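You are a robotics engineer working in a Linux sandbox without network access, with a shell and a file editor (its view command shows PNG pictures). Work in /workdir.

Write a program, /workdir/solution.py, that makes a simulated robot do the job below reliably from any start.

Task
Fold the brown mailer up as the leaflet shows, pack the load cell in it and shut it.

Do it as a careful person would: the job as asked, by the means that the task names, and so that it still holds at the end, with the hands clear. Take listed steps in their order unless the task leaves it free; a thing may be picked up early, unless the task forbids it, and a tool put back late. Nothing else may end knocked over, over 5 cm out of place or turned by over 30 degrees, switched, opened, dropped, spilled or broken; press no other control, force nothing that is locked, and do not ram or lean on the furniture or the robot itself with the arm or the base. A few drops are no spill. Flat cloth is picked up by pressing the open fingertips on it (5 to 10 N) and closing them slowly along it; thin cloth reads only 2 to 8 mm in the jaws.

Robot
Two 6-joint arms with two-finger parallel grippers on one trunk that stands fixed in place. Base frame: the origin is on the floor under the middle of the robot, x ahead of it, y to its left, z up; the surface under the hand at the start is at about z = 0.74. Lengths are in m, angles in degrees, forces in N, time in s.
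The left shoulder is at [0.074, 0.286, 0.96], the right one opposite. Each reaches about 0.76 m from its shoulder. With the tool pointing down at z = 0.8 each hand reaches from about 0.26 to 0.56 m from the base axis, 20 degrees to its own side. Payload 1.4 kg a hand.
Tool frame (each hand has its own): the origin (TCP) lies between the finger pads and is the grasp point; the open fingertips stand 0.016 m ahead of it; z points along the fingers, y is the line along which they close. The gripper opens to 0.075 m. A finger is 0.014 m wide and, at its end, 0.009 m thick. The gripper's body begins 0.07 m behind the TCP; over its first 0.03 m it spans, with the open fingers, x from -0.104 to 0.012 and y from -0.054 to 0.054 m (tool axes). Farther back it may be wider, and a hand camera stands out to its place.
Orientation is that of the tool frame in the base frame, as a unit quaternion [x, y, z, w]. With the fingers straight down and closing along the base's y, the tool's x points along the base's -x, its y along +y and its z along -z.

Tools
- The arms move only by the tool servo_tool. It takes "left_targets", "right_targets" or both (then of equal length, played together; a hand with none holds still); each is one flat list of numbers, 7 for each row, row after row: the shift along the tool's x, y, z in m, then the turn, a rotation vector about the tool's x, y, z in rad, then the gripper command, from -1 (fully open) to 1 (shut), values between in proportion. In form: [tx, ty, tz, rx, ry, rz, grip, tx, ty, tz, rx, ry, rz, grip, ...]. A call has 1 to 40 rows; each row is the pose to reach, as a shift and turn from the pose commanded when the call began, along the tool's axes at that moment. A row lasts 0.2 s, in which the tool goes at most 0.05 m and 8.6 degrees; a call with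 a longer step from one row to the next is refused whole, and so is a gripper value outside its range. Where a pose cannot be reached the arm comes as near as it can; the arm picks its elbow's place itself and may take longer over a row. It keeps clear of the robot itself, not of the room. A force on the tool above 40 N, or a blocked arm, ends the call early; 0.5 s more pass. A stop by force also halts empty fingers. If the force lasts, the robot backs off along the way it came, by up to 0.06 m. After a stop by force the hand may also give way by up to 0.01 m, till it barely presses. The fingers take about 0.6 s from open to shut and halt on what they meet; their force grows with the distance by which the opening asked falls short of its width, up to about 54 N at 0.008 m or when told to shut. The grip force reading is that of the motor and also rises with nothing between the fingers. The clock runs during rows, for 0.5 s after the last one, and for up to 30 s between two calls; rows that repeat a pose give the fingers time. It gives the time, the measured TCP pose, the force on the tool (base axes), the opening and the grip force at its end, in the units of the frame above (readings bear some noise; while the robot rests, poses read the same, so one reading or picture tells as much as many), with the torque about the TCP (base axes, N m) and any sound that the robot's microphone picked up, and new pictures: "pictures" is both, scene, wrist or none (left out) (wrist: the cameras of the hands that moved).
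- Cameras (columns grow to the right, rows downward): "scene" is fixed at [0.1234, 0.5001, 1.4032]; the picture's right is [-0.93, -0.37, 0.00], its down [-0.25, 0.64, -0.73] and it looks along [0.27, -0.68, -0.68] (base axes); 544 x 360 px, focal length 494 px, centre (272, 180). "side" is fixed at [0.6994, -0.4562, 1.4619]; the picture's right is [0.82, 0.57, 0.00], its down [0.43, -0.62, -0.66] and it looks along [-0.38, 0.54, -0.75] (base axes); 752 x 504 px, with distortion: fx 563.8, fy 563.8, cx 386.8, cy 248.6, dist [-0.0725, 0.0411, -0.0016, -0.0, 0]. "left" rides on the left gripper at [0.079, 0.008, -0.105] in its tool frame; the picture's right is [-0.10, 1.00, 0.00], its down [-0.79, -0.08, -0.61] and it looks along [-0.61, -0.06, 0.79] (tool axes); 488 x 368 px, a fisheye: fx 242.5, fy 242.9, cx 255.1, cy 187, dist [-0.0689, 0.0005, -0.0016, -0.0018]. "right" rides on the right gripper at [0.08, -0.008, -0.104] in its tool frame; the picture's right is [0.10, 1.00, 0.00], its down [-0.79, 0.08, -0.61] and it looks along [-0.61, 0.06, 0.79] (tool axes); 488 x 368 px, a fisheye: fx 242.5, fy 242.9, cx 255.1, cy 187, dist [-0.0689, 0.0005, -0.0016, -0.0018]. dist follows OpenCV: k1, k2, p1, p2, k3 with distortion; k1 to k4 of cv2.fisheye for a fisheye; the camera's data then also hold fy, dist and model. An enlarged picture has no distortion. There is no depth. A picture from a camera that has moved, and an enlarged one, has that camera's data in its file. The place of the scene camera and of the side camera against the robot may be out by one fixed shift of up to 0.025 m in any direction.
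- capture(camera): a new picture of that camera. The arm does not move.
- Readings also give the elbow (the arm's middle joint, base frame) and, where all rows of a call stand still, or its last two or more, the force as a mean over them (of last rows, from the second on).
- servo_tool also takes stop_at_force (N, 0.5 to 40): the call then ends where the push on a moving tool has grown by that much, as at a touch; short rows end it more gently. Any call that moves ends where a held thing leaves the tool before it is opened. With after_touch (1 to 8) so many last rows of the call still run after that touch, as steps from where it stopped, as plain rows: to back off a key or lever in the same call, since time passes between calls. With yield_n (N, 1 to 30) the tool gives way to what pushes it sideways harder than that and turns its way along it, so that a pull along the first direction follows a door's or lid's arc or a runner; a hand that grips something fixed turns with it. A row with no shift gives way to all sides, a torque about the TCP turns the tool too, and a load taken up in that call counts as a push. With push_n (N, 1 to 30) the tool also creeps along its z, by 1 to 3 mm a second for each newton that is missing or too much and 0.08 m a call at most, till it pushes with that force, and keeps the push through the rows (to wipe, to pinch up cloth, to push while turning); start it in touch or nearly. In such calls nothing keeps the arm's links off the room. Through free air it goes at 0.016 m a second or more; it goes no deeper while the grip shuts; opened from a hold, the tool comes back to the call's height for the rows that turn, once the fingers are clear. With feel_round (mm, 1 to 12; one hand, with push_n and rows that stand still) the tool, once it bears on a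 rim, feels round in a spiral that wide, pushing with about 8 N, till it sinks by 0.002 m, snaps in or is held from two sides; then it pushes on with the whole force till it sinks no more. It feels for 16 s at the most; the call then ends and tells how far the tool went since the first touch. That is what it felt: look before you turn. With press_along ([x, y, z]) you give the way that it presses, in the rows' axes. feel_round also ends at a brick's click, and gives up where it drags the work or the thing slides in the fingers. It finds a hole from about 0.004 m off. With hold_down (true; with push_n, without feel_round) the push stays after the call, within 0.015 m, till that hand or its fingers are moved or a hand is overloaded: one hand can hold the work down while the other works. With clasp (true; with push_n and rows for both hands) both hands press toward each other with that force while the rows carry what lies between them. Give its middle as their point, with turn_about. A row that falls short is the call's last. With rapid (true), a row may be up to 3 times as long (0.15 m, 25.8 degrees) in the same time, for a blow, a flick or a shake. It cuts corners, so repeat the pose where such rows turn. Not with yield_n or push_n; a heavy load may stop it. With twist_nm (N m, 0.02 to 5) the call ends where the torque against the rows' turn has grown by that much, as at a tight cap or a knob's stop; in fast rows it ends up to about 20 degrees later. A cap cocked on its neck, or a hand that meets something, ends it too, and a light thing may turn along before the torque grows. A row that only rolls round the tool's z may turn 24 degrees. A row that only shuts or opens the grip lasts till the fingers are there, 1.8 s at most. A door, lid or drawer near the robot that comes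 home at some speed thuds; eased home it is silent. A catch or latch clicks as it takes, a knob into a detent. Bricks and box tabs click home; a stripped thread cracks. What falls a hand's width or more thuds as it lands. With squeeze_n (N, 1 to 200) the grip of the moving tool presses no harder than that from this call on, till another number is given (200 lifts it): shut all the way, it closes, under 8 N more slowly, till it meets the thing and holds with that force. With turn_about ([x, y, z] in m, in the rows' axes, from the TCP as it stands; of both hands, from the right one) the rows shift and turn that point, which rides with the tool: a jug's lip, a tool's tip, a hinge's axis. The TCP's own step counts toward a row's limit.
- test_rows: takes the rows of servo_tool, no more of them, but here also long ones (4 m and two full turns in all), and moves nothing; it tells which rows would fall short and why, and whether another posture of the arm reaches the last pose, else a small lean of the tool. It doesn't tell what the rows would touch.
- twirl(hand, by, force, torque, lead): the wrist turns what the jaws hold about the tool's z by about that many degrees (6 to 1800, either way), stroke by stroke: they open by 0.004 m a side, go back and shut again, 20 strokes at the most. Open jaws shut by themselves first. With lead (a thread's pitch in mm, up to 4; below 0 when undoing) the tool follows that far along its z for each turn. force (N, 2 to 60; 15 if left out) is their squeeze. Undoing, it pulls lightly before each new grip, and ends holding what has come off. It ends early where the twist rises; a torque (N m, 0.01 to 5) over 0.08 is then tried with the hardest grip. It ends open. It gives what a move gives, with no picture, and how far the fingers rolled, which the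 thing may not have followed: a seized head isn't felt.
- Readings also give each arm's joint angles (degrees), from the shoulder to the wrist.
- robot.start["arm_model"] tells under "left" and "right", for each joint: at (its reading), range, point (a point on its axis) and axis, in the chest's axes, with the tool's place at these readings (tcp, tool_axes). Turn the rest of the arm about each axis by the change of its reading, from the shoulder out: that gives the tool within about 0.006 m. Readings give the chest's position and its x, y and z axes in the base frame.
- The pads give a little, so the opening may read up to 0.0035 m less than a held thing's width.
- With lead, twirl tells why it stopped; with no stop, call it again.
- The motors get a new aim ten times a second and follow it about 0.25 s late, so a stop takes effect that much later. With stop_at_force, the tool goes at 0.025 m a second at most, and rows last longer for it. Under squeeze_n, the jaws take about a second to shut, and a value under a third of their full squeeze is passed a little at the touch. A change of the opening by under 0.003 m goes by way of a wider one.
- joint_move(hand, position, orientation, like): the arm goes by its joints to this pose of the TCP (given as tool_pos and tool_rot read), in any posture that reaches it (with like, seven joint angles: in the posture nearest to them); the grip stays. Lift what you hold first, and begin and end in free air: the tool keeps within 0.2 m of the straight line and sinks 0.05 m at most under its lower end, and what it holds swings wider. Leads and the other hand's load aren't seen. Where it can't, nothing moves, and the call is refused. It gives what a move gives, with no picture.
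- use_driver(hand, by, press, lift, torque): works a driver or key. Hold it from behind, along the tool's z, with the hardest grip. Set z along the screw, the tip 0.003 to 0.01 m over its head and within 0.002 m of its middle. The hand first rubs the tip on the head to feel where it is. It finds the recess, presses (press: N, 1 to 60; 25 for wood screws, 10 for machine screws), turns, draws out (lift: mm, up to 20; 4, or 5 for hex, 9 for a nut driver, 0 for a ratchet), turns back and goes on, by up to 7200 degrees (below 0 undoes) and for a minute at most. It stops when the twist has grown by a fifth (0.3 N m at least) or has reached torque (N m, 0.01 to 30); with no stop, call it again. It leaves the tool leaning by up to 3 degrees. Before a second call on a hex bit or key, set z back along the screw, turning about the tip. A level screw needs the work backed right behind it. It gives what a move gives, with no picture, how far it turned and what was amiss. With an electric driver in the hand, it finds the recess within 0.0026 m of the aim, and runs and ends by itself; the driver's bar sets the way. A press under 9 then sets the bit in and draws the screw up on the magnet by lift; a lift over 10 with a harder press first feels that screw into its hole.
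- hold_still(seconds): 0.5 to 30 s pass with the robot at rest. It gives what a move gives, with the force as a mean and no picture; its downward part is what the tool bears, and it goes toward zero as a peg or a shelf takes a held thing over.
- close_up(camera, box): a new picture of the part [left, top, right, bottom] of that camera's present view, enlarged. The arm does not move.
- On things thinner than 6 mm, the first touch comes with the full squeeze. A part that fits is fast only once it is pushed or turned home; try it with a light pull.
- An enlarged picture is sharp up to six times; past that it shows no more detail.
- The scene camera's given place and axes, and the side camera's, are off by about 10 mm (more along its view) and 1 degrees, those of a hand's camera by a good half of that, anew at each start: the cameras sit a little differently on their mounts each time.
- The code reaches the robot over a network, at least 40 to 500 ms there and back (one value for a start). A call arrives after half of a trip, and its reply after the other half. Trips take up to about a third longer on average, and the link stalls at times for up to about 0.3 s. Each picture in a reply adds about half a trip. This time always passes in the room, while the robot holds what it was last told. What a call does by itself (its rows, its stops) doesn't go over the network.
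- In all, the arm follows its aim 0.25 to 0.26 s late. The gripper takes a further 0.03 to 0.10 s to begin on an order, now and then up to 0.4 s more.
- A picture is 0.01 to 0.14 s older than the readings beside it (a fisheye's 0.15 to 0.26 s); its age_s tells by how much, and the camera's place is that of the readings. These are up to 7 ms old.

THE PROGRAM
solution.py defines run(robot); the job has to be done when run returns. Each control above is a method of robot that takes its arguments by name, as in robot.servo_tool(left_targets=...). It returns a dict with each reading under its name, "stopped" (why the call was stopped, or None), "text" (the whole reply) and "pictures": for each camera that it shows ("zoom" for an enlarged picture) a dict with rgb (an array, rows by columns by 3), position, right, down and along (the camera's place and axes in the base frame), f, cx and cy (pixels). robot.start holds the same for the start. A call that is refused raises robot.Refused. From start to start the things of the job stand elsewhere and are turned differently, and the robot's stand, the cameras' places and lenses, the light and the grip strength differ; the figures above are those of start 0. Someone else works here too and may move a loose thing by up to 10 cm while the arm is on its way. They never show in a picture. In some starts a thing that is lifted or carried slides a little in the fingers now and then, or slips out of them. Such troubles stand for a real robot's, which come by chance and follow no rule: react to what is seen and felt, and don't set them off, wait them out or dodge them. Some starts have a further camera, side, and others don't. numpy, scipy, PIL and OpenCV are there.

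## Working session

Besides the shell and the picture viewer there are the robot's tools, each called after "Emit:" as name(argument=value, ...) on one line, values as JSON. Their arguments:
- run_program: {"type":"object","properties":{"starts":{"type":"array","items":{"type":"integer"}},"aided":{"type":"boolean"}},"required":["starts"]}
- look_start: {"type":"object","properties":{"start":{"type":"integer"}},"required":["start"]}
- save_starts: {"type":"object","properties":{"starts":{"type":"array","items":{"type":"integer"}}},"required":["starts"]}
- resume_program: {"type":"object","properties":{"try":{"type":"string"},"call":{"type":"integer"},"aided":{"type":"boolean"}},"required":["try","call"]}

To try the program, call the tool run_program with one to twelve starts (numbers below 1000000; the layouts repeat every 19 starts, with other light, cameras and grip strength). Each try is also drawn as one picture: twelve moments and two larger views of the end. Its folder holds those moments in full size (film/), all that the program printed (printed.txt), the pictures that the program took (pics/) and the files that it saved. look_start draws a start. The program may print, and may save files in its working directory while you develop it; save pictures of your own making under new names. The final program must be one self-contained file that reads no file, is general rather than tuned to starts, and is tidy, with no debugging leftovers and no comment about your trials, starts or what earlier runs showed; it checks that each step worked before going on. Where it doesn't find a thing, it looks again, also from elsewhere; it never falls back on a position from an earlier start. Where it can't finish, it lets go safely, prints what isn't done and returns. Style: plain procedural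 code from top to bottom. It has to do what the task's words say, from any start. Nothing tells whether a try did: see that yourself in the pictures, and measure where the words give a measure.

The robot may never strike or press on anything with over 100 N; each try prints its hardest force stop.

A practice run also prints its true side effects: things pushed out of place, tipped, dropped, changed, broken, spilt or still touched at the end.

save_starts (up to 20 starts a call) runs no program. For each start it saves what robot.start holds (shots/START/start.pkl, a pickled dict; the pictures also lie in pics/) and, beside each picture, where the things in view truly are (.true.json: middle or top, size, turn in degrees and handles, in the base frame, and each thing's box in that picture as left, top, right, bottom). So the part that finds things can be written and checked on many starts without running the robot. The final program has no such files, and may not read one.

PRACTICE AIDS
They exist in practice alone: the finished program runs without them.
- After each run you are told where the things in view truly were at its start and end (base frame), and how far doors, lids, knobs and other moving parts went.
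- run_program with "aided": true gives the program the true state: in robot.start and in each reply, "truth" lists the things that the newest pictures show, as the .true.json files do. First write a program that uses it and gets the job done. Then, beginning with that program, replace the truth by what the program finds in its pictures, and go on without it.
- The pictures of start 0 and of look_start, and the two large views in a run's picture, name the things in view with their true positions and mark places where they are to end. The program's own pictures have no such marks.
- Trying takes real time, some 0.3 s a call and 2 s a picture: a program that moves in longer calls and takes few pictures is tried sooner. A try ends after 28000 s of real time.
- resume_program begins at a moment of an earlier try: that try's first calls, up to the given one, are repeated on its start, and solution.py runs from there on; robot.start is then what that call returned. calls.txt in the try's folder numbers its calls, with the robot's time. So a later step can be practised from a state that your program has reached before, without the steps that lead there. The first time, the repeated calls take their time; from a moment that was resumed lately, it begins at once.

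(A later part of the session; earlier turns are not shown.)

```bash
cd /workdir; wc -l src/*.py; cat src/p3.py
```

```text
  116 src/harness.py
  292 src/p1.py
  270 src/p2.py
  493 src/p3.py
  953 src/p4.py
 2124 total
# ---------------------------------------------------------------- key poses

END = np.array([0, 0, 17.5])        # between the fingertips
X, Y, Z = np.eye(3)
FLOOR_PLAN = on_table(0, 0, 0)
NUDGES = [spin(2 * unit(np.array(axis))) for axis in product((-1, 0, 1), repeat=3)]
DETOURS = [(0, 0, 0), (0, 0, 35), (0, 40, 15), (-40, 0, 20), (0, 0, 80), (0, 80, 40), (-50, 50, 60)]
DECK = np.array([[0, 0, 860]]), np.array([[207, 410, 25]])      # the robot's own deck, as a box
DECK_EDGES = np.array(list(product([207], range(-410, 411, 20), (835, 885))))


def key(place, turn, point=END, gap=0, push=(0, 0, 0), frame=None):
    """A point of the tool at a place in the mailer's frame, with the hand's turn, its gap and its push."""
    return {'frame': S['mailer'] if frame is None else frame, 'place': np.array(place, float), 'turn': turn,
            'point': np.array(point, float), 'gap': gap, 'push': np.array(push, float)}


def key_at(tool, gap):
    return key((0, 0, 0), np.eye(3), (0, 0, 0), gap, frame=tool)


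def vary(k, by=(0, 0, 0), **changes):
    return {**k, 'place': k['place'] + by, **changes}


def eased(k, by=(0, 0, 0), **changes):
    return vary(k, by, push=np.zeros(3), **changes)


def backed(k, distance, up=0):
    return eased(k, up * Z - distance * k['turn'][:, 2])


def tilted(k, pivot, turn, by=(0, 0, 0)):
    """This key, turned about a point of the mailer and shifted."""
    return vary(k, frame=k['frame'] @ pose(pivot - turn @ pivot + by, turn))


def key_pose(k):
    return k['frame'] @ pose(k['place'] - k['turn'] @ k['point'], k['turn'])


def lean(camera, towards, by):
    """Fingers down and the camera at one azimuth; then the hand leant over towards another."""
    return rz(towards) @ ry(by) @ rz(camera - towards) @ rx(180)


def tip(turn, way, gap=0, finger=None):
    """The point of the fingertips that leads that way; with finger, of the finger on that side alone."""
    x, y, _ = np.tanh(8 * turn.T @ way)
    if finger is None:
        return np.array([7 * x, (gap / 2 + 7.5) * y, END[2]])
    return np.array([7 * x, np.sign(turn[:, 1] @ finger) * (gap / 2 + 3.75) + 3.75 * y, END[2]])


def on_panel(name, x, y, angles, off=0):
    """A point of the flat blank's underside, or that far off it, as it lies now; and the way it folds."""
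    frame = panel_frames(angles)[name]
    return apply(frame, [x, y, -CARD / 2 - off]), frame[:3, 2]


def touch(name, x, y, angles, turn, off=0, force=0, gap=0, finger=None):
    place, way = on_panel(name, x, y, angles, off)
    return key(place, turn, tip(turn, way, gap, finger), gap, force * way)


def fingertips(hand, point=END):
    return apply(inv(S['mailer']) @ tool_pose(hand), point)


def joints_for(hand, k):
    """The joint angles to ask for, so that the soft arm comes to this key and pushes as it says; and their margin."""
    q, margin = inverse(hand, key_pose(k))
    if k['push'].any():
        q = q + np.degrees(jacobian(hand, q, k['point']).T @ k['frame'][:3, :3] @ k['push'] / STIFFNESS)
    q = q - S['offsets'][hand]
    return q, min(margin + 3, inverse(hand, forward(hand, q))[1], (q - LIMITS[:, 0]).min(), (LIMITS[:, 1] - q).min())


def command(hand, k):
    """The pose to ask for at this key. At the edge of the arm's reach, the hand is turned as little as will do."""
    for _ in range(12):
        q, margin = joints_for(hand, k)
        if margin > 2:
            return forward(hand, q)
        k = max((vary(k, turn=turn @ k['turn']) for turn in NUDGES), key=lambda trial: joints_for(hand, trial)[1])
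    raise Trouble(f'the {hand} hand cannot reach')


def leeway(hand, k):
    """The least room that the arm has at this key: to its limits, the deck, the table and what stands there."""
    tool, area = key_pose(k), S['area']
    q, margin = joints_for(hand, k)
    if margin < -4:
        return 3 * margin
    corners = hand_corners(tool, k['gap'])
    every, body = corners.reshape(-1, 3), corners[10:].reshape(-1, 3)
    _, y, height = (body - TABLE * Z).T
    beyond_tape = np.maximum(height - 190, (height - (area['tape'] - 50 - y)) / 1.4)
    leaflet = area['far'] + 0.3 * (every[:, 2] - TABLE) - every[:, 0]
    deck = [min(box_distance(hand_corners(there, k['gap']).reshape(-1, 3), *DECK),
                box_distance(apply(inv(there), DECK_EDGES), *hand_boxes(k['gap'])))
            for there in (tool, forward(hand, q))]
    return min(3 * margin, *deck, height.min() + 5, beyond_tape.min() + 10, leaflet.min())


def between_arms(hand, tool, gap):
    """The distance from this arm, with its tool at this pose, to the other arm."""
    other = OTHER[hand]
    arms = [(tool, gap, arm_points(hand, tool)), (tool_pose(other), opening(other), arm_points(other, tool_pose(other)))]
    distances = [norm(arms[0][2][:, None] - arms[1][2], axis=2).min() - 2 * ARM_RADIUS]
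    for (mine, my_gap, _), (theirs, their_gap, balls) in (arms, arms[::-1]):
        corners = hand_corners(theirs, their_gap).reshape(-1, 3)
        distances += [box_distance(apply(inv(mine), corners), *hand_boxes(my_gap)),
                      box_distance(apply(inv(mine), balls), *hand_boxes(my_gap)) - ARM_RADIUS]
    return min(distances)


def room_by_card(k):
    places, _, owners = COARSE_RIM
    card = place_points(placed_panels(inv(key_pose(k)) @ S['mailer'], S['angles']), places, owners)
    return box_distance(card, *hand_boxes(k['gap']))


def room_beside(hand, k):
    """The distance from this key's arm to the other arm, and from its hand to the mailer."""
    return min(room_by_card(k), between_arms(hand, key_pose(k), k['gap']))


def room_for(hand, keys):
    return min(leeway(hand, k) for k in keys)


# ---------------------------------------------------------------- motion

def note(reply):
    S['reply'] = reply
    S['clicked'] |= 'click' in str(reply.get('heard'))
    return reply


def set_aim(hand, aim):
    """Go to this pose by the joints, which also settles what the commanded pose is after a stop."""
    try:
        note(S['robot'].joint_move(hand=hand, position=(aim[:3, 3] / 1000).tolist(),
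                                   orientation=Rotation.from_matrix(aim[:3, :3]).as_quat().tolist()))
        S['aim'][hand] = aim
        S['adrift'].discard(hand)
    except S['robot'].Refused:
        S['aim'][hand] = reading(hand)
        S['adrift'].add(hand)


def play(paths, **options):
    """Run a list of (pose, gap) rows for each hand named."""
    length = max(map(len, paths.values()))
    paths = {hand: rows + rows[-1:] * (length - len(rows)) for hand, rows in paths.items()}
    count, targets = min(length, 40), {}
    for hand, rows in paths.items():
        steps = [(inv(S['aim'][hand]) @ aim, gap) for aim, gap in rows[:count]]
        targets[hand + '_targets'] = [float(x) for step, gap in steps for x in (
            *step[:3, 3] / 1000, *np.radians(spin_of(step[:3, :3])), np.clip(1 - gap / 37.5, -1, 1))]
    try:
        reply = note(S['robot'].servo_tool(pictures='none', **targets, **options))
    except S['robot'].Refused as refusal:
        raise Trouble(f'a move was refused: {refusal}')
    stop = reply['stopped']
    if stop and 'left the tool' not in stop:        # card that gives way in the jaws is told as a lost hold
        for hand in HANDS:
            S['gap'][hand] = opening(hand)
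            set_aim(hand, reading(hand))
        raise Trouble(stop)
    done = int(stop.split('row ')[1].split()[0]) if stop else count
    for hand, rows in paths.items():
        S['aim'][hand], S['gap'][hand] = rows[done - 1]
    for hand in HANDS:
        if stop or any(name.startswith(hand) and 'out of reach' in name for name in reply):
            set_aim(hand, S['aim'][hand])
    done -= bool(stop)
    if done < length:
        return play({hand: rows[done:] for hand, rows in paths.items()}, **options)
    return reply


def straight_rows(hand, keys, step=30, turn=7, hold=0):
    rows, start, gap = [], S['aim'][hand], S['gap'][hand]
    for k in keys:
        goal = command(hand, k)
        shift, swing = goal[:3, 3] - start[:3, 3], spin_of(start[:3, :3].T @ goal[:3, :3])
        count = max(1, int(np.ceil(max(norm(shift) / step, norm(swing) / turn))))
        rows += [(pose(start[:3, 3] + u * shift, start[:3, :3] @ spin(u * swing)), gap + u * (k['gap'] - gap))
                 for u in np.arange(1, count + 1) / count]
        start, gap = goal, k['gap']
    return rows + rows[-1:] * hold


def move(hand, *keys, step=30, turn=7, hold=0, **options):
    return play({hand: straight_rows(hand, keys, step, turn, hold)}, **options)


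def move_both(keys, step=30, turn=7, hold=0, **options):
    return play({hand: straight_rows(hand, [k], step, turn, hold) for hand, k in keys.items()}, **options)


def settle(hand, k, way, **options):
    """Go to this key, and make up for what the joints' friction leaves the hand short of it along one way."""
    asked = k
    for _ in range(3):
        move(hand, asked, hold=2, **options)
        error = (apply(inv(k['frame']) @ tool_pose(hand), k['point']) - k['place']) @ way
        if abs(error) < 2:
            break
        asked = vary(asked, -np.clip(error, -5, 5) * way)


def press_through(hand, keys, forces, steady=None):
    """Go from key to key, pushing harder along each one's way where the hand lags; gives the last lag.

    A key for the other hand makes that one steady the work and push the opposite way.
    """
    forces = list(forces)
    for k in keys:
        while True:
            push = forces[0] * k['way']
            both = {hand: vary(k, push=k['push'] + push)}
            if steady:
                both[OTHER[hand]] = vary(steady, push=steady['push'] - push * [0.8, 0.8, 0])
            move_both(both, step=12, hold=1)
            lag = (k['place'] - fingertips(hand, k['point'])) @ k['way']
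            if lag < 3 or len(forces) == 1:
                break
            forces.pop(0)
    return lag


def travel(hand, k, hold=1, **options):
    """Through free air, with all joints turning evenly; the path is raised or bowed out where it lacks room."""
    start, goal = S['aim'][hand], command(hand, k)
    a, b = inverse(hand, start)[0], inverse(hand, goal)[0]

    def along(u, detour):
        here = forward(hand, a + u * (b - a)) if u < 1 else goal.copy()
        here[2, 3] = max(here[2, 3], start[2, 3] + u * (goal[2, 3] - start[2, 3]))
        here[:3, 3] += min(1, 1.5 * sin(180 * u)) * np.array(detour) * [1, -SIDE[hand], 1]
        return here

    def room(detour):
        keys = [key_at(corrected(hand, along(u, detour)), max(k['gap'], S['gap'][hand]))
                for u in np.linspace(0.1, 0.9, 9)]
        return min(12, *[min(room_beside(hand, there), 2 * leeway(hand, there) - 6) for there in keys])

    detour = DETOURS[0]
    if S['mailer'] is not None and room(detour) < 12:
        detour = max(DETOURS, key=lambda detour: room(detour) - norm(detour) / 30)
    rows, last = [], start
    for u in np.linspace(0, 1, 201):
        here = along(u, detour)
        change = inv(last) @ here
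        if u == 1 or norm(change[:3, 3]) > 36 or np.trace(change[:3, :3]) < 1 + 2 * cos(6.5):
            rows.append((here, k['gap']))
            last = here
    play({hand: rows + rows[-1:] * hold}, **options)
    if hand in S['adrift']:
        set_aim(hand, goal)


def wait(seconds):
    note(S['robot'].hold_still(seconds=seconds))


def park_key(hand):
    return key((280, -360 * SIDE[hand], 250), lean(180, 0, 0), END, 75, frame=FLOOR_PLAN)


def park(hand):
    travel(hand, park_key(hand), 0, squeeze_n=200)


def pinch_shut(hand, k, what, squeeze=45):
    """Close the fingers at this key and make sure that one sheet of card is between them."""
    move(hand, eased(k, gap=0), hold=1, squeeze_n=squeeze)
    if not 0.7 < opening(hand) < 4.5:
        raise Trouble(f'the {hand} hand missed the {what}')


def stand_back():
    """Open the fingers a little, draw them out along their own length and take both hands away."""
    S['holds'].clear()
    for hand in HANDS:
        try:
            k = key_at(tool_pose(hand), min(opening(hand) + 20, 75))
            if k['frame'][2, 3] < TABLE + 190:
                move(hand, k, hold=2, squeeze_n=200)
                out = backed(k, 60)
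                move(hand, out, step=15)
                move(hand, vary(out, k['frame'][2, :3] * 60))
            park(hand)
        except Trouble:
            set_aim(hand, key_pose(park_key(hand)))


# ---------------------------------------------------------------- looking

def towards_shoulder(hand, place):
    return azimuth(shoulder(hand)[:2] - place[:2])


def sight_keys(hand, target, options, least=25):
    """Of these (camera, towards, by, distance), those from which the hand can look at a place on the table."""
    home = towards_shoulder(hand, target)
    for camera, towards, by, distance in options:
        point = S['mounts'][hand][:3, 3] + distance * np.array([-sin(22), 0, cos(22)])
        k = key(target - TABLE * Z, lean(home + camera, home + towards, by), point, 75, frame=FLOOR_PLAN)
        if leeway(hand, k) > least and (S['mailer'] is None or room_beside(hand, k) > 35):
            yield k


def glance(hand):
    return make_view(hand, S['robot'].capture(camera=hand)['pictures'][hand])


def snapshot(hand, k):
    travel(hand, k, 2, squeeze_n=200)
    return glance(hand)


def expect(spread, **angles):
    """Note the angles that creases should now have, and how far off they may be."""
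    S['angles'].update(angles)
    S['unsure'].update(dict.fromkeys(angles, spread))


def suspect(*states):
    """Note other states, as crease angles, in which the mailer may be found."""
    S['maybe'] = states


def fit_mailer(view, slack):
    """The share of the silhouette that agrees, the pose and the crease angles that suit this view best."""
    loose = ('front', 'back', 'lid', 'flap', 'outerL', 'outerR', 'wingL', 'wingR')
    spreads = {**{name: 5 for name in loose if S['angles'][name]}, **S['unsure']}
    fits = [rough_fit(view, S['mailer'], {**S['angles'], **state}, spreads, slack) for state in ({}, *S['maybe'])]
    _, frame, angles = max(fits, key=lambda fit: fit[0])
    frame, angles, share = fine_fit(view, frame, angles, list(spreads))
    return share, on_table(*planar(frame)), angles


def look(hand, slack=10):
    """Measure the mailer's pose and its doubtful creases with this hand's camera; in doubt, from elsewhere too."""
    s, seen, fits = SIDE[hand], [], []
    target = apply(S['mailer'], [0, 10, 35 if S['angles']['back'] > 30 else 0])
    options = [(s * camera, s * towards, by, distance) for distance in (280, 330, 390)
               for camera, towards in ((40, 10), (10, 10), (40, 40), (-30, -10), (-70, 0), (80, 0))
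               for by in (12, 25, 0, 40)]
    for k in sight_keys(hand, target, options):
        if all(norm(key_pose(k)[:3, 3] - place) > 45 for place in seen):
            seen.append(key_pose(k)[:3, 3])
            view = snapshot(hand, k)
            fits.append((*fit_mailer(view, slack), view))
            if fits[-1][0] < 0.6:
                fits.append((*fit_mailer(view, 40), view))
            if fits[-1][0] > 0.86 - 0.06 * len(seen) or len(seen) == 3:
                break
    share, frame, angles, view = max(fits, key=lambda fit: fit[0], default=(0, None, None, None))
    if share < 0.6:
        raise Trouble('the mailer cannot be made out')
    S.update(mailer=frame, angles=angles, unsure={}, maybe=())
    return view


def survey():
    """Raise the hands, and find the blank and the free part of the table."""
    for hand in HANDS:
        k = key_at(reading(hand), 75)
        move(hand, backed(k, max(TABLE + 250 - k['frame'][2, 3], 0)))
        park(hand)
        set_aim(hand, S['aim'][hand])
    for inwards, by in ((60, 0), (170, 10), (120, 25)):
        views = [snapshot(hand, vary(park_key(hand), (3 * by, SIDE[hand] * inwards, 0), turn=lean(180, 180, by)))
                 for hand in HANDS]
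        S['area'] = find_work_area(views)
        frame, share = max(map(find_blank, views), key=lambda found: found[1]) if S['area'] else (None, 0)
        if share > 0.55:
            S['mailer'] = frame
            return
    raise Trouble('the blank is not in sight')


def spread_out(hand, keys, count):
    """So many of these keys, as unlike in the arm's joints as can be, in an order that keeps moves short."""
    joints = np.array([inverse(hand, key_pose(k))[0] for k in keys]) * [2, 2, 2, 1, 1, 0.6]
    chosen = [0]
    while len(chosen) < min(count, len(keys)):
        chosen.append(norm(joints[:, None] - joints[chosen], axis=2).min(1).argmax())
    return [keys[i] for i in sorted(chosen, key=lambda i: joints[i, 5])]


def find_fingertip(grey, guess):
    left, top = np.round(guess).astype(int) - [30, 32]
    window = cv2.resize(grey[top:top + 80, left:left + 60], None, fx=4, fy=4, interpolation=cv2.INTER_CUBIC)
    threshold = (np.percentile(window[-40:], 15) + np.percentile(window[:100], 40)) / 2
    _, labels, stats, _ = cv2.connectedComponentsWithStats(np.uint8(window < threshold))
    rows, columns = np.nonzero(labels == 1 + stats[1:, cv2.CC_STAT_AREA].argmax())
    return np.array([columns[rows < rows.min() + 6].mean() + 0.5, rows.min() + 0.5]) / 4 - 0.5 + [left, top]


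def solve_calibration(sightings):
    """Joint offsets and camera mounts with which all views agree on one blank that lies on the table."""
    open_tips = np.array([[5, -38.5, 16], [5, 38.5, 16]])
    lenses, tips = {view['hand']: view['lens'] for view, _ in sightings}, {}
    for hand in HANDS:
        grey = np.median([view['grey'] for view, _ in sightings if view['hand'] == hand], 0)
        guesses = project(lenses[hand], apply(inv(S['stated mounts'][hand]), open_tips))
        tips[hand] = np.array([find_fingertip(grey, guess) for guess in guesses])
    spread = np.array([30, 30, 6] + ([2] * 6 + [6, 6, 9] + [0.6] * 3) * 2)

    def unpack(v):
        parts = dict(zip(HANDS, v[3:].reshape(2, 12)))
        return (S['mailer'] @ pose([v[0], v[1], 0], rz(v[2])), {hand: parts[hand][:6] for hand in HANDS},
                {hand: S['stated mounts'][hand] @ twist(parts[hand][6:]) for hand in HANDS})

    def residuals(v):
        frame, offsets, mounts = unpack(v)
        errors = []
        for view, seen in sightings:
            tool = forward(view['hand'], view['joints'] + offsets[view['hand']])
            error, end = tool @ mounts[view['hand']] @ seen @ inv(frame), apply(tool, END)
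            errors += [*(apply(error, end) - end), *spin_of(error[:3, :3]) * 4]
        for hand in HANDS:
            errors += list(3 * (project(lenses[hand], apply(inv(mounts[hand]), open_tips)) - tips[hand]).ravel())
        return np.r_[errors, 0.7 * v / spread]

    result = least_squares(residuals, np.zeros(27), loss='soft_l1', f_scale=1.5, x_scale=spread)
    return *unpack(result.x), abs(result.fun[:6 * len(sightings)]).max()


def calibrate():
    """Use the flat blank as a target, to learn how far joints and cameras are from what they read."""
    options = [(towards + camera, towards, by, distance) for distance, camera, towards, by in
               product((260, 320), (0, -50, 50), (0, -45, 45), (10, -5, 25, 40))]
    sightings = []
    for hand, count in (('left', 6), ('right', 6), ('left', 1)):
        park(OTHER[hand])
        keys = list(sight_keys(hand, apply(S['mailer'], [0, 35, 0]), options))
        for k in spread_out(hand, keys, count) if keys else []:
            view = snapshot(hand, k)
            frame, _, share = fine_fit(view, find_blank(view)[0], {}, [], level=False)
            if share > 0.75:
                sightings.append((view, inv(camera_pose(view)) @ frame))
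                S['mailer'] = on_table(*planar(frame))
    views = [view for view, _ in sightings]
    if any(sum(view['hand'] == hand for view in views) < 4 for hand in HANDS):
        raise Trouble('too few good views of the blank')
    frame, offsets, mounts, worst = solve_calibration(sightings)
    if worst > 8:
        raise Trouble('the views of the blank do not agree')
    S.update(mailer=frame, offsets=offsets, mounts=mounts)
    S['area'] = find_work_area(views) or S['area']
    S['cell'] = find_disc(views, cell_ground(), CELL_HEIGHT)[0]


def cell_ground():
    area, xs, ys = S['area'], GRID[:, 0, 0], GRID[0, :, 1]
    return GRID[(xs > area['near'] - 30) & (xs < area['far'] + 20)][:, (ys > area['tape'] - 190) & (ys < area['left'] + 30)]


def cell_seen_near(view, place, within, least=0.6):
    """Whether this view shows the cell's top so near to a place; if so, the cell's place is brought up to date."""
    reach = within + 42
    grid = place + np.mgrid[-reach:reach + 1, -reach:reach + 1].transpose(1, 2, 0)
    spot, score = find_disc([view], grid, CELL_HEIGHT)
    found = score > least and norm(spot - place) < within
    if found:
        S['cell'] = spot
    return found


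def look_for_cell(hand):
    """Find the cell's top from close by; if it is not where it was, search the table and look again."""
    options = [(camera, 0, by, distance) for distance in (230, 290, 350) for by in (0, 12, 25, 40)
               for camera in (45, -45, 0, 90, -90)]
    middle = np.array([(S['area']['near'] + S['area']['far']) / 2, S['area']['tape'] + 60])
    for overview in (False, False, True, False):
        place = middle if overview else S['cell']
        k = next(sight_keys(hand, np.r_[place, TABLE + CELL_HEIGHT], options[40:] if overview else options), None)
        if k:
            view = snapshot(hand, k)
            if cell_seen_near(view, place, 25):
                return
            S['cell'] = find_disc([view], cell_ground(), CELL_HEIGHT)[0]
    raise Trouble('the load cell is not in sight')
```

```bash
cd /workdir; sed -n 1,450p src/p4.py
```

```text
# ---------------------------------------------------------------- making room

def outline_on_table(frame):
    places, _, owners = COARSE_RIM
    points = place_points(placed_panels(frame, S['angles']), places, owners)
    return points[points[:, 2] < TABLE + 70, :2]


def kept_clear(frame):
    """The nearest pose at which the mailer lies on the table, clear of the leaflet, the tape and the cell."""
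    area, frame = S['area'], frame.copy()
    for _ in range(40):
        outline = outline_on_table(frame)
        push = np.array([min(area['far'] - 15 - outline[:, 0].max(), 0),
                         max(area['tape'] - 20 - outline[:, 1].min(), 0)], float)
        push += [max(area['near'] + 70 - frame[0, 3], 0), min(area['left'] - 70 - frame[1, 3], 0)]
        push += unit(frame[:2, 3] - S['cell']) * max(55 - norm(outline - S['cell'], axis=1).min(), 0)
        if norm(push) < 1:
            break
        frame[:2, 3] += unit(push) * min(norm(push), 10)
    return frame


def cell_key(place, turn, gap, load=0):
    return key(place, turn, (0, 0, 2), gap, load * Z, FLOOR_PLAN)


def cell_turns(hand, end, headings):
    """The hand's turns for picking the cell up and for setting it down: alike in lean, so that it stays level."""
    start = np.r_[S['cell'], 23]

    def room(place, turn):
        keys = [cell_key(place + up * Z, turn, 66) for up in (0, 50, 100)]
        return min(15, room_for(hand, keys), *[room_by_card(k) + 12 for k in keys[1:]])

    def option(place, choices, by):
        return max(((room(place, turn), turn) for turn in (lean(a, a, by) for a in choices)), key=lambda pair: pair[0])

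    around = towards_shoulder(hand, start) + np.array([0, 25, -25, 50, -50, 80, -80])
    plans = [(option(start, around, by), option(end, headings, by)) for by in (38, 45, 30, 22, 52, 15, 5)]
    (_, pick), (_, drop) = max(plans, key=lambda plan: min(plan[0][0], plan[1][0]))
    return pick, drop


def pick_cell(hand, end, headings):
    """Grip the cell, after a last look from just above it; gives that key and the turn for setting it down."""
    for _ in range(4):
        pick, drop = cell_turns(hand, end, headings)
        k = cell_key([*S['cell'], 23], pick, 75)
        travel(hand, vary(k, 100 * Z), squeeze_n=200)
        move(hand, vary(k, 62 * Z), hold=2)
        if cell_seen_near(glance(hand), S['cell'], 14, least=0.5):
            k = cell_key([*S['cell'], 23], pick, 75)
            move(hand, vary(k, 35 * Z), k, step=12, hold=1)
            move(hand, vary(k, gap=0), hold=2, squeeze_n=30)
            if 46 < opening(hand) < 66:
                return vary(k, gap=0), drop
            move(hand, k, hold=2, squeeze_n=200)
        move(hand, vary(k, 100 * Z))
        look_for_cell(hand)
    raise Trouble('the load cell was missed')


def carry_cell(hand, route, headings):
    """Take the cell along these places of its foot; at the last one, the hand leans to one of the headings."""
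    route = np.array(route) + 23 * Z
    k, drop = pick_cell(hand, route[-1], headings)
    k, down = vary(k, push=CELL_WEIGHT * Z), cell_key(route[-1], drop, 0, CELL_WEIGHT)
    swing = spin_of(drop @ k['turn'].T)
    crossing = [vary(k, u * (route[0] - k['place']) + (1 - u) * 20 * Z, turn=spin(u * swing) @ k['turn'])
                for u in np.linspace(0, 1, 6)]
    entering = [vary(down, place=place) for place in route[1:-1]] + [vary(down, 12 * Z)]
    for keys in (crossing, entering, [down, eased(down)]):
        move(hand, *keys, step=20 if keys is crossing else 12, hold=1)
        S['cell'] = apply(tool_pose(hand), down['point'])[:2]
        if opening(hand) < 46:
            raise Trouble('the load cell slipped out')
    down = eased(down, gap=min(opening(hand) + 12, 75))
    move(hand, down, hold=1, squeeze_n=200)
    move(hand, backed(down, 24, 25), backed(down, 24, 80), step=15)


def set_cell_aside():
    """Stand the cell in the far corner by the tape, unless it is out of the way already."""
    park('left')
    look_for_cell('right')
    area, (x, y) = S['area'], S['cell']
    corner = np.array([min(area['far'] - 55, 600), area['tape']])
    if x < corner[0] - 25 or y > corner[1] + 25:
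        outline = outline_on_table(S['mailer'])
        spots = [corner + shift for shift in ((0, 0), (0, -20), (-20, -20), (0, -40), (-30, -40))]
        spot = max(spots, key=lambda spot: min(norm(outline - spot, axis=1).min(), 45))
        carry_cell('right', [(*spot, 20), (*spot, 0)], towards_shoulder('right', spot) + np.array([0, 25, -25]))
        look_for_cell('right')
    park('right')


# ---------------------------------------------------------------- the front wall

def heel_key(stance, y, by, gap, push=(0, 0, 0), span=None):
    """The rear finger on the card at y, and the hand rolled back about it."""
    x, camera, aside = stance
    turn = lean(camera, 90, by) @ ry(aside)
    point = (-7 * np.sign(aside), np.sign(turn[1, 1]) * ((span or gap) / 2 + 7.5), END[2])
    return key((x, y, CARD), turn, point, gap, push)


def lever_plan(frame):
    """The room to lever the front wall up, with the best hand and its stance: place, camera's side and lean."""
    def room(hand, stance):
        keys = [heel_key(stance, y, by, 62, -20 * Z) for y, by in ((-30, -3), (-44, 28), (-17, 28))]
        keys = [vary(k, frame=frame) for k in keys + [eased(keys[0], 70 * Z)]]
        return min(room_for(hand, keys), 30) - (abs(stance[0]) + abs(stance[2])) / 15

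    stances = product((15, -15, 45, -45), (0, 180), (0, 15, -15, 28, -28))
    return max((room(*plan), plan) for plan in product(HANDS, stances))


def slide_within_reach():
    """Drag the flat blank with the closed fingertips to where its front wall can be worked; gives the hand."""
    start = S['mailer']
    frames = [kept_clear(pose([x, y, 0]) @ start) for x in range(-120, 121, 40) for y in range(-120, 121, 60)]
    goal = max(frames, key=lambda frame: lever_plan(frame)[0] - norm(frame[:3, 3] - start[:3, 3]) / 25)
    way = (inv(start) @ goal)[:3, 3]

    def stroke(hand, camera, by):
        home = towards_shoulder(hand, start[:3, 3]) - planar(start)[2]
        turn = lean(home + camera, home, by)
        k = key((0, 35, CARD), turn, tip(turn, -Z), push=-5 * Z)
        return eased(k, 70 * Z), k, vary(k, way)

    plan = max(product(HANDS, (0, 60, -60, 100, -100), (10, -10, 25)),
               key=lambda plan: min(room_for(plan[0], stroke(*plan)), 25))
    hand, (above, first, last) = plan[0], stroke(*plan)
    park(OTHER[hand])
    travel(hand, above)
    move(hand, eased(first, 8 * Z))
    move(hand, eased(first), first, step=8, hold=1)
    press_through(hand, [vary(last, way=unit(way))], (1.5, 2.5, 3.5, 4.5, 5.5))
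    here = vary(last, place=fingertips(hand, last['point']) * [1, 1, 0] + CARD * Z)
    move(hand, here, eased(here), eased(here, 70 * Z), step=20)
    S['mailer'] = start @ pose(here['place'] - first['place'])
    look(hand, 25)
    return hand


def wedge_edge(hand, stance, gaps):
    """Squeeze the flat front wall's edge against a finger on its crease, and roll back to lift it."""
    k = vary(heel_key(stance, -48, -3.2, 62, span=23), -0.9 * Z)
    travel(hand, vary(k, 60 * Z))
    move(hand, vary(k, 8 * Z), hold=1)
    move(hand, k, vary(k, push=-22 * Z), step=8, hold=1)
    move(hand, vary(k, push=-22 * Z, gap=gaps[0]), hold=1, squeeze_n=20)
    front_tip = [k['point'][0], -np.sign(k['point'][1]) * opening(hand) / 2, END[2]]
    edge = fingertips(hand, front_tip)[1]
    keys = [heel_key(stance, edge + max(gap, 42) + 7.5, by, gap, (0, 1, by / 9 - 22), max(gap, 42))
            for by, gap in zip((0, 4, 9, 15, 22, 28, 34), gaps[1:] + gaps[-1:] * 3)]
    expect(12, front=15)
    keys = keys[:5] + [k for k in keys[5:] if leeway(hand, k) > 9]
    move(hand, *keys, hold=1)
    k = vary(keys[-1], push=-4 * Z, gap=opening(hand) + 12)
    move(hand, k, eased(k, (0, -4, 10)))
    move(hand, *[eased(heel_key(stance, k['place'][1] + y, by, k['gap'], span=42), z * Z)
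                 for y, z, by in ((-4, 40, 20), (10, 70, 8))], squeeze_n=200)


def lever_wall(hand, stance):
    """With one finger on the base and the other pressed on the raised edge, roll back as far as the arm can."""
    def edge(angle):
        return on_panel('front', 0, -92.4, {'front': angle})[0] - CARD * Z

    _, y, height = edge(S['angles']['front'])
    heel, keys = y + 73, []
    for angle in np.arange(S['angles']['front'], 113, 6):
        _, y, z = edge(angle) - heel * Y
        span = np.sqrt(y * y + z * z - height ** 2) - 7.5
        by = azimuth([-y, z]) - azimuth([span + 7.5, height])
        k = heel_key(stance, heel, by, span - 8, (0, 2, -15), span)
        if by > 42 or by > 15 and leeway(hand, k) < 6:
            break
        keys.append(k)
        bent, rolled = angle, by
    k = heel_key(stance, heel, 0, 75, -15 * Z)
    travel(hand, eased(k, 75 * Z))
    move(hand, eased(k, 45 * Z), hold=1)
    move(hand, eased(k, 7 * Z), step=12)
    move(hand, eased(k), k, step=8)
    expect(16, front=0.5 * bent)
    move(hand, vary(keys[0], gap=keys[-1]['gap']), hold=1, squeeze_n=10)
    move(hand, *[vary(k, gap=keys[-1]['gap']) for k in keys[1:]], hold=2)
    move(hand, heel_key(stance, heel, rolled, min(opening(hand) + 8, 75), -12 * Z), hold=1)
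    k = heel_key(stance, heel, rolled, 75, -4 * Z)
    move(hand, k, eased(k, 4 * Z), step=10)
    move(hand, *[eased(heel_key(stance, heel, by, 75), shift)
                 for by, shift in ((rolled / 2, (0, -4, 35)), (0, 80 * Z))], squeeze_n=200)


def lies_at(goal, within):
    error = planar(goal) - planar(S['mailer'])
    return norm(error[:2]) < within and abs(wrap(error[2])) < within / 3


def found_unmoved(hand):
    """Look with this hand, the other one out of the way; whether the mailer lies where it was thought to."""
    before = S['mailer']
    park(OTHER[hand])
    look(hand)
    return lies_at(before, 12)


def raise_front_wall(least=42):
    """Lever the front wall up until it stays steep enough to be pinched from above."""
    wedges = [(50, 47, 44, 41, 39), (46, 46, 42, 39, 39), (44, 44, 44, 40, 40)]
    looker, wanted = None, 12
    for _ in range(16):
        if looker and S['angles']['front'] > least:
            return
        room, (hand, stance) = lever_plan(S['mailer'])
        fresh, looker = looker == hand, hand
        if not fresh and not found_unmoved(hand):
            continue
        if room < wanted:
            looker, wanted = slide_within_reach(), wanted - 6
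        elif S['angles']['front'] < 8:
            wedge_edge(hand, stance, wedges[0])
            wedges.append(wedges.pop(0))
            look(hand)
        elif S['angles']['front'] <= least:
            lever_wall(hand, stance)
            look(hand)
    raise Trouble('the front wall does not come up')


# ---------------------------------------------------------------- holding the mailer by its front wall

def wall_key(grasp, angle, gap=0, force=0, facing=None):
    """Fingers astride the front wall at (x, y) of the blank, tilted along it; facing turns the hand alone."""
    x, y, tilt, side = grasp
    frame = panel_frames({'front': angle if facing is None else facing})['front']
    along, across = frame[:3, :3] @ rz(90 + tilt)[:, 0], side * frame[:3, 2]
    return key(on_panel('front', x, y, {'front': angle}, -CARD / 2)[0],
               np.stack([np.cross(across, along), across, along], 1), END, gap, -force * Z)


def grip_wall(hand, grasp, facing):
    now = S['angles']['front']
    k = wall_key(grasp, now, 30 + 0.5 * max(facing - now - 15, 0), facing=facing)
    travel(hand, backed(k, 50, 50))
    move(hand, backed(k, 30, 10), hold=1)
    move(hand, k, step=8, hold=1)
    pinch_shut(hand, k, 'front wall')


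def carry_plan(goal):
    """The hand and grasp that take the mailer farthest towards the goal, and the keys of that way."""
    start, now = planar(S['mailer']), S['angles']['front']
    change = planar(goal) - start
    short = wrap(change[2])
    grasps = [(x, -66, 0, side) for x in (22, -22) for side in (1, -1)]
    grasps += [(s * x, y, s * tilt, -s) for x, y, tilt in ((28, -72, 25), (31, -80, 45)) for s in (1, -1)]
    best = (-np.inf, None)
    for turn in [short] + [short - 360 * np.sign(short)] * int(abs(short) > 140):
        frames = [kept_clear(on_table(*start + u * np.r_[change[:2], turn])) for u in np.linspace(0, 1, 13)]
        for hand, grasp in product(HANDS, grasps):
            facings = [a for a in now + np.array([10, 20, 30, 40]) if room_for(
                hand, [backed(wall_key(grasp, now, 40, facing=a), *off) for off in ((0, 0), (50, 50))]) > 8]
            keys = []
            for frame in frames if facings else []:
                options = (vary(wall_key(grasp, a, force=1), frame=frame) for a in (88, 78, 98, 68))
                k = next((k for k in options if room_for(hand, [k, backed(k, 60)]) > 8), None)
                if k is None:
                    break
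                keys.append(k)
            if keys:
                left = (13 - len(keys)) / 12
                score = -(abs(turn) + norm(change[:2])) * left - 0.1 * (abs(grasp[2]) + facings[0] + abs(turn))
                if score > best[0]:
                    best = (score, (hand, grasp, facings[0], keys))
    return best[1]


def carry_to(goal):
    """Slide the mailer to this pose by its front wall, taking a new grip where a wrist runs out of turn."""
    looker, goal = None, kept_clear(goal)
    for _ in range(8):
        if lies_at(goal, 22):
            return
        plan = carry_plan(goal)
        if plan is None:
            if S['angles']['back'] > 45 or S['angles']['front'] > 60:
                raise Trouble('no hand reaches the front wall')
            raise_front_wall(S['angles']['front'] + 4)
            looker = None
            continue
        hand, grasp, facing, keys = plan
        fresh, looker = looker == hand, hand
        if not fresh and not found_unmoved(hand):
            continue
        rest = S['angles']['front']
        grip_wall(hand, grasp, facing)
        move(hand, wall_key(grasp, facing, force=2), *keys, step=20, turn=6, hold=1)
        S['mailer'] = keys[-1]['frame']
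        options = (wall_key(grasp, a) for a in rest + np.array([5, 15, 25]))
        k = next((k for k in options if room_for(hand, [k, backed(k, 60)]) > 8), eased(keys[-1]))
        move(hand, k, turn=5)
        k = vary(k, -5 * Y, gap=44)
        move(hand, k, step=2, squeeze_n=200)
        move(hand, backed(k, 60))
        expect(8, front=max(rest, 53))
        look(hand, 14)
    raise Trouble('the mailer does not come to its place')


def carry_to_bench():
    """Bring the mailer within reach of both hands, with room for the right one beside it."""
    area = S['area']
    carry_to(on_table(np.clip(area['far'] - 130, 403, 415), max(area['tape'] + 260, 40), -89))
    S['bench'] = S['mailer']


def side_grasp(hand, y=-80):
    return 31 * SIDE[hand], y, 48 * SIDE[hand], -SIDE[hand]


def let_go(hand):
    """Take this hand off the front wall; one that nothing else holds is first eased back."""
    if hand in S['holds']:
        k = eased(S['holds'].pop(hand))
        if not S['holds'] and not side_is_locked('left'):
            k = tilted(k, -44 * Y, rx(17))
            expect(12, front=62)
        move(hand, k, turn=4, hold=1)
        k = vary(k, gap=22)
        move(hand, k, squeeze_n=200)
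        move(hand, backed(k, 25), backed(k, 50, 40), backed(k, 70, 90))


def hold_front(hand, y=-80):
    """Have this hand, leaning to its own side, hold the front wall upright; the other one lets go of it."""
    if hand not in S['holds']:
        if not S['holds']:
            park(OTHER[hand])
        look(hand)
        grasp = side_grasp(hand, y)
        grip_wall(hand, grasp, min(max(S['angles']['front'] + 6, 65), 90))
        S['holds'][hand] = None
        let_go(OTHER[hand])
        if S['clicked'] and S['angles']['front'] < 80:
            move(hand, wall_key(grasp, 75, force=7), wall_key(grasp, 102, force=8), step=8, turn=4, hold=3)
        if not lies_at(S['bench'], 30):
            move(hand, wall_key(grasp, 90, force=1), step=8, turn=4)
            S['mailer'] = S['bench']
        S['holds'][hand] = wall_key(grasp, 90, force=3)
        move(hand, S['holds'][hand], step=8, turn=4, hold=2)
        expect(4, front=90)


# ---------------------------------------------------------------- the back wall

def behind_lid(radius, angle):
    return key((0, 44 + radius * cos(angle), radius * sin(angle)), lean(180, 90, 62), (0, -7.5, END[2]))


def get_under_lid():
    """Tip the blank up by its front wall, and put the left fingers under the lid's end."""
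    under, grasp, rest = lean(180, 90, 50), (-22, -66, 0, 1), S['angles']['front']
    travel('left', key((0, 262, 90), under))
    move('left', key((0, 262, 12), under))
    grip_wall('right', grasp, rest + 8)
    move('right', wall_key(grasp, rest), vary(wall_key(grasp, 30), 18 * Z),
         vary(wall_key(grasp, min(rest - 22, 30)), 36 * Z), turn=4, hold=2)
    move('left', key((0, 192, 14), under), step=20, hold=1)
    k = wall_key(grasp, rest - 8)
    move('right', vary(k, 10 * Z), k, step=8, turn=4, hold=1)
    k = vary(k, gap=30)
    move('right', k, hold=1, squeeze_n=200)
    move('right', backed(k, 40), backed(k, 55, 25), hold=1)


def crease_back_wall():
    """While the right hand pins the base, swing the lid over and press the wall well beyond upright."""
    turn, start = lean(180, -90, 40), S['angles']['back']
    press = key((0, -22, CARD), turn, tip(turn, -Z), 0, -20 * Z)
    if start < 15:
        get_under_lid()
    else:
        travel('left', behind_lid(215, start - 8))
        move('left', behind_lid(190, start - 12), behind_lid(149, start - 12))
    travel('right', eased(press, (0, -10, 90)))
    move('right', eased(press, 25 * Z), hold=1)
    move('right', eased(press), press, step=8, hold=1)
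    swing = [behind_lid(150.5 - angle / 8, angle) for angle in (12, 25, 40, 55, 70, 85, 100, 112) if angle > start - 12]
    down = [behind_lid(*spot) for spot in ((139, 100), (140, 85), (138, 70), (120, 66), (90, 63), (60, 58), (42, 54))]
    over = [touch('back', 0, 86, {'back': angle}, lean(180, 90, by), force=force) for angle, by, force in
            ((70, 60, 2), (85, 55, 3), (100, 50, 3.5), (110, 45, 4), (120, 40, 4), (128, 35, 4))]
    flat = [vary(touch('back', 0, 86, {'back': angle}, lean(180, 90, by)), push=np.array([0, -1, -7]))
            for angle, by in ((128, 35), (141, 30))]
    move('left', *swing, step=15, hold=1)
    move('left', *down, *over, flat[0], step=15, hold=1)
    move('right', eased(press), backed(press, 110), vary(backed(press, 110), -80 * Y), step=20)
    move('left', flat[1], step=6, hold=1)
    wait(5)
    move('left', *[eased(k) for k in (over + flat)[::-1]], backed(over[0], 110), step=15)
    park('left')
    expect(10, front=S['angles']['front'], lid=2)
    expect(28, back=80)


def raise_back_wall():
    for _ in range(4):
        if S['angles']['back'] < 45:
            if S['angles']['front'] < 40:
                raise_front_wall()
            carry_to(on_table(415, np.clip(S['area']['tape'] + 140, 0, 60), 5))
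            park('left')
            look('right')
        crease_back_wall()
        look('right')
        if S['angles']['back'] > 76:
            return
    raise Trouble('the back wall does not stay up')


# ---------------------------------------------------------------- ears and side walls

def side_lean(hand, camera, towards, by):
    """As lean, with the azimuths meant for the right hand and mirrored for the left."""
    return lean(camera, towards, by) if SIDE[hand] > 0 else lean(180 - camera, 180 - towards, by)


def fold_ear(hand, wall):
    s, name = SIDE[hand], wall + 'ear' + TAG[hand]

    def at(angle, slant, off=0, force=0):
        if wall == 'front':
            y, turn = -63, side_lean(hand, -20, -20, 46)
        else:
            y, turn = 68, side_lean(hand, np.interp(angle, [0, 50], [-75 + slant / 2, -100]),
                                    np.interp(angle, [10, 60], [slant, -60]), 52)
        return touch(name, s * 99, y, {**S['angles'], name: angle}, turn, off, force)

    off = 12 if wall == 'front' else 18
    slant = max((0, -12, -24, -34), key=lambda slant: min(leeway(hand, at(0, slant, off)), 12))
    start, keys = at(0, slant, off), [at(angle, slant, force=1.5) for angle in np.linspace(10, 155, 9)]
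    travel(hand, vary(start, (s * 50, 0, 80)))
    move(hand, vary(start, (s * 30, 0, 8)), start)
    move(hand, *keys, step=12, hold=6)
    move(hand, *[eased(k) for k in keys[:2:-2]], eased(keys[3], (s * 40, 0, 40)), eased(keys[3], (s * 50, 0, 80)))
    expect(34, **{name: 82})
```

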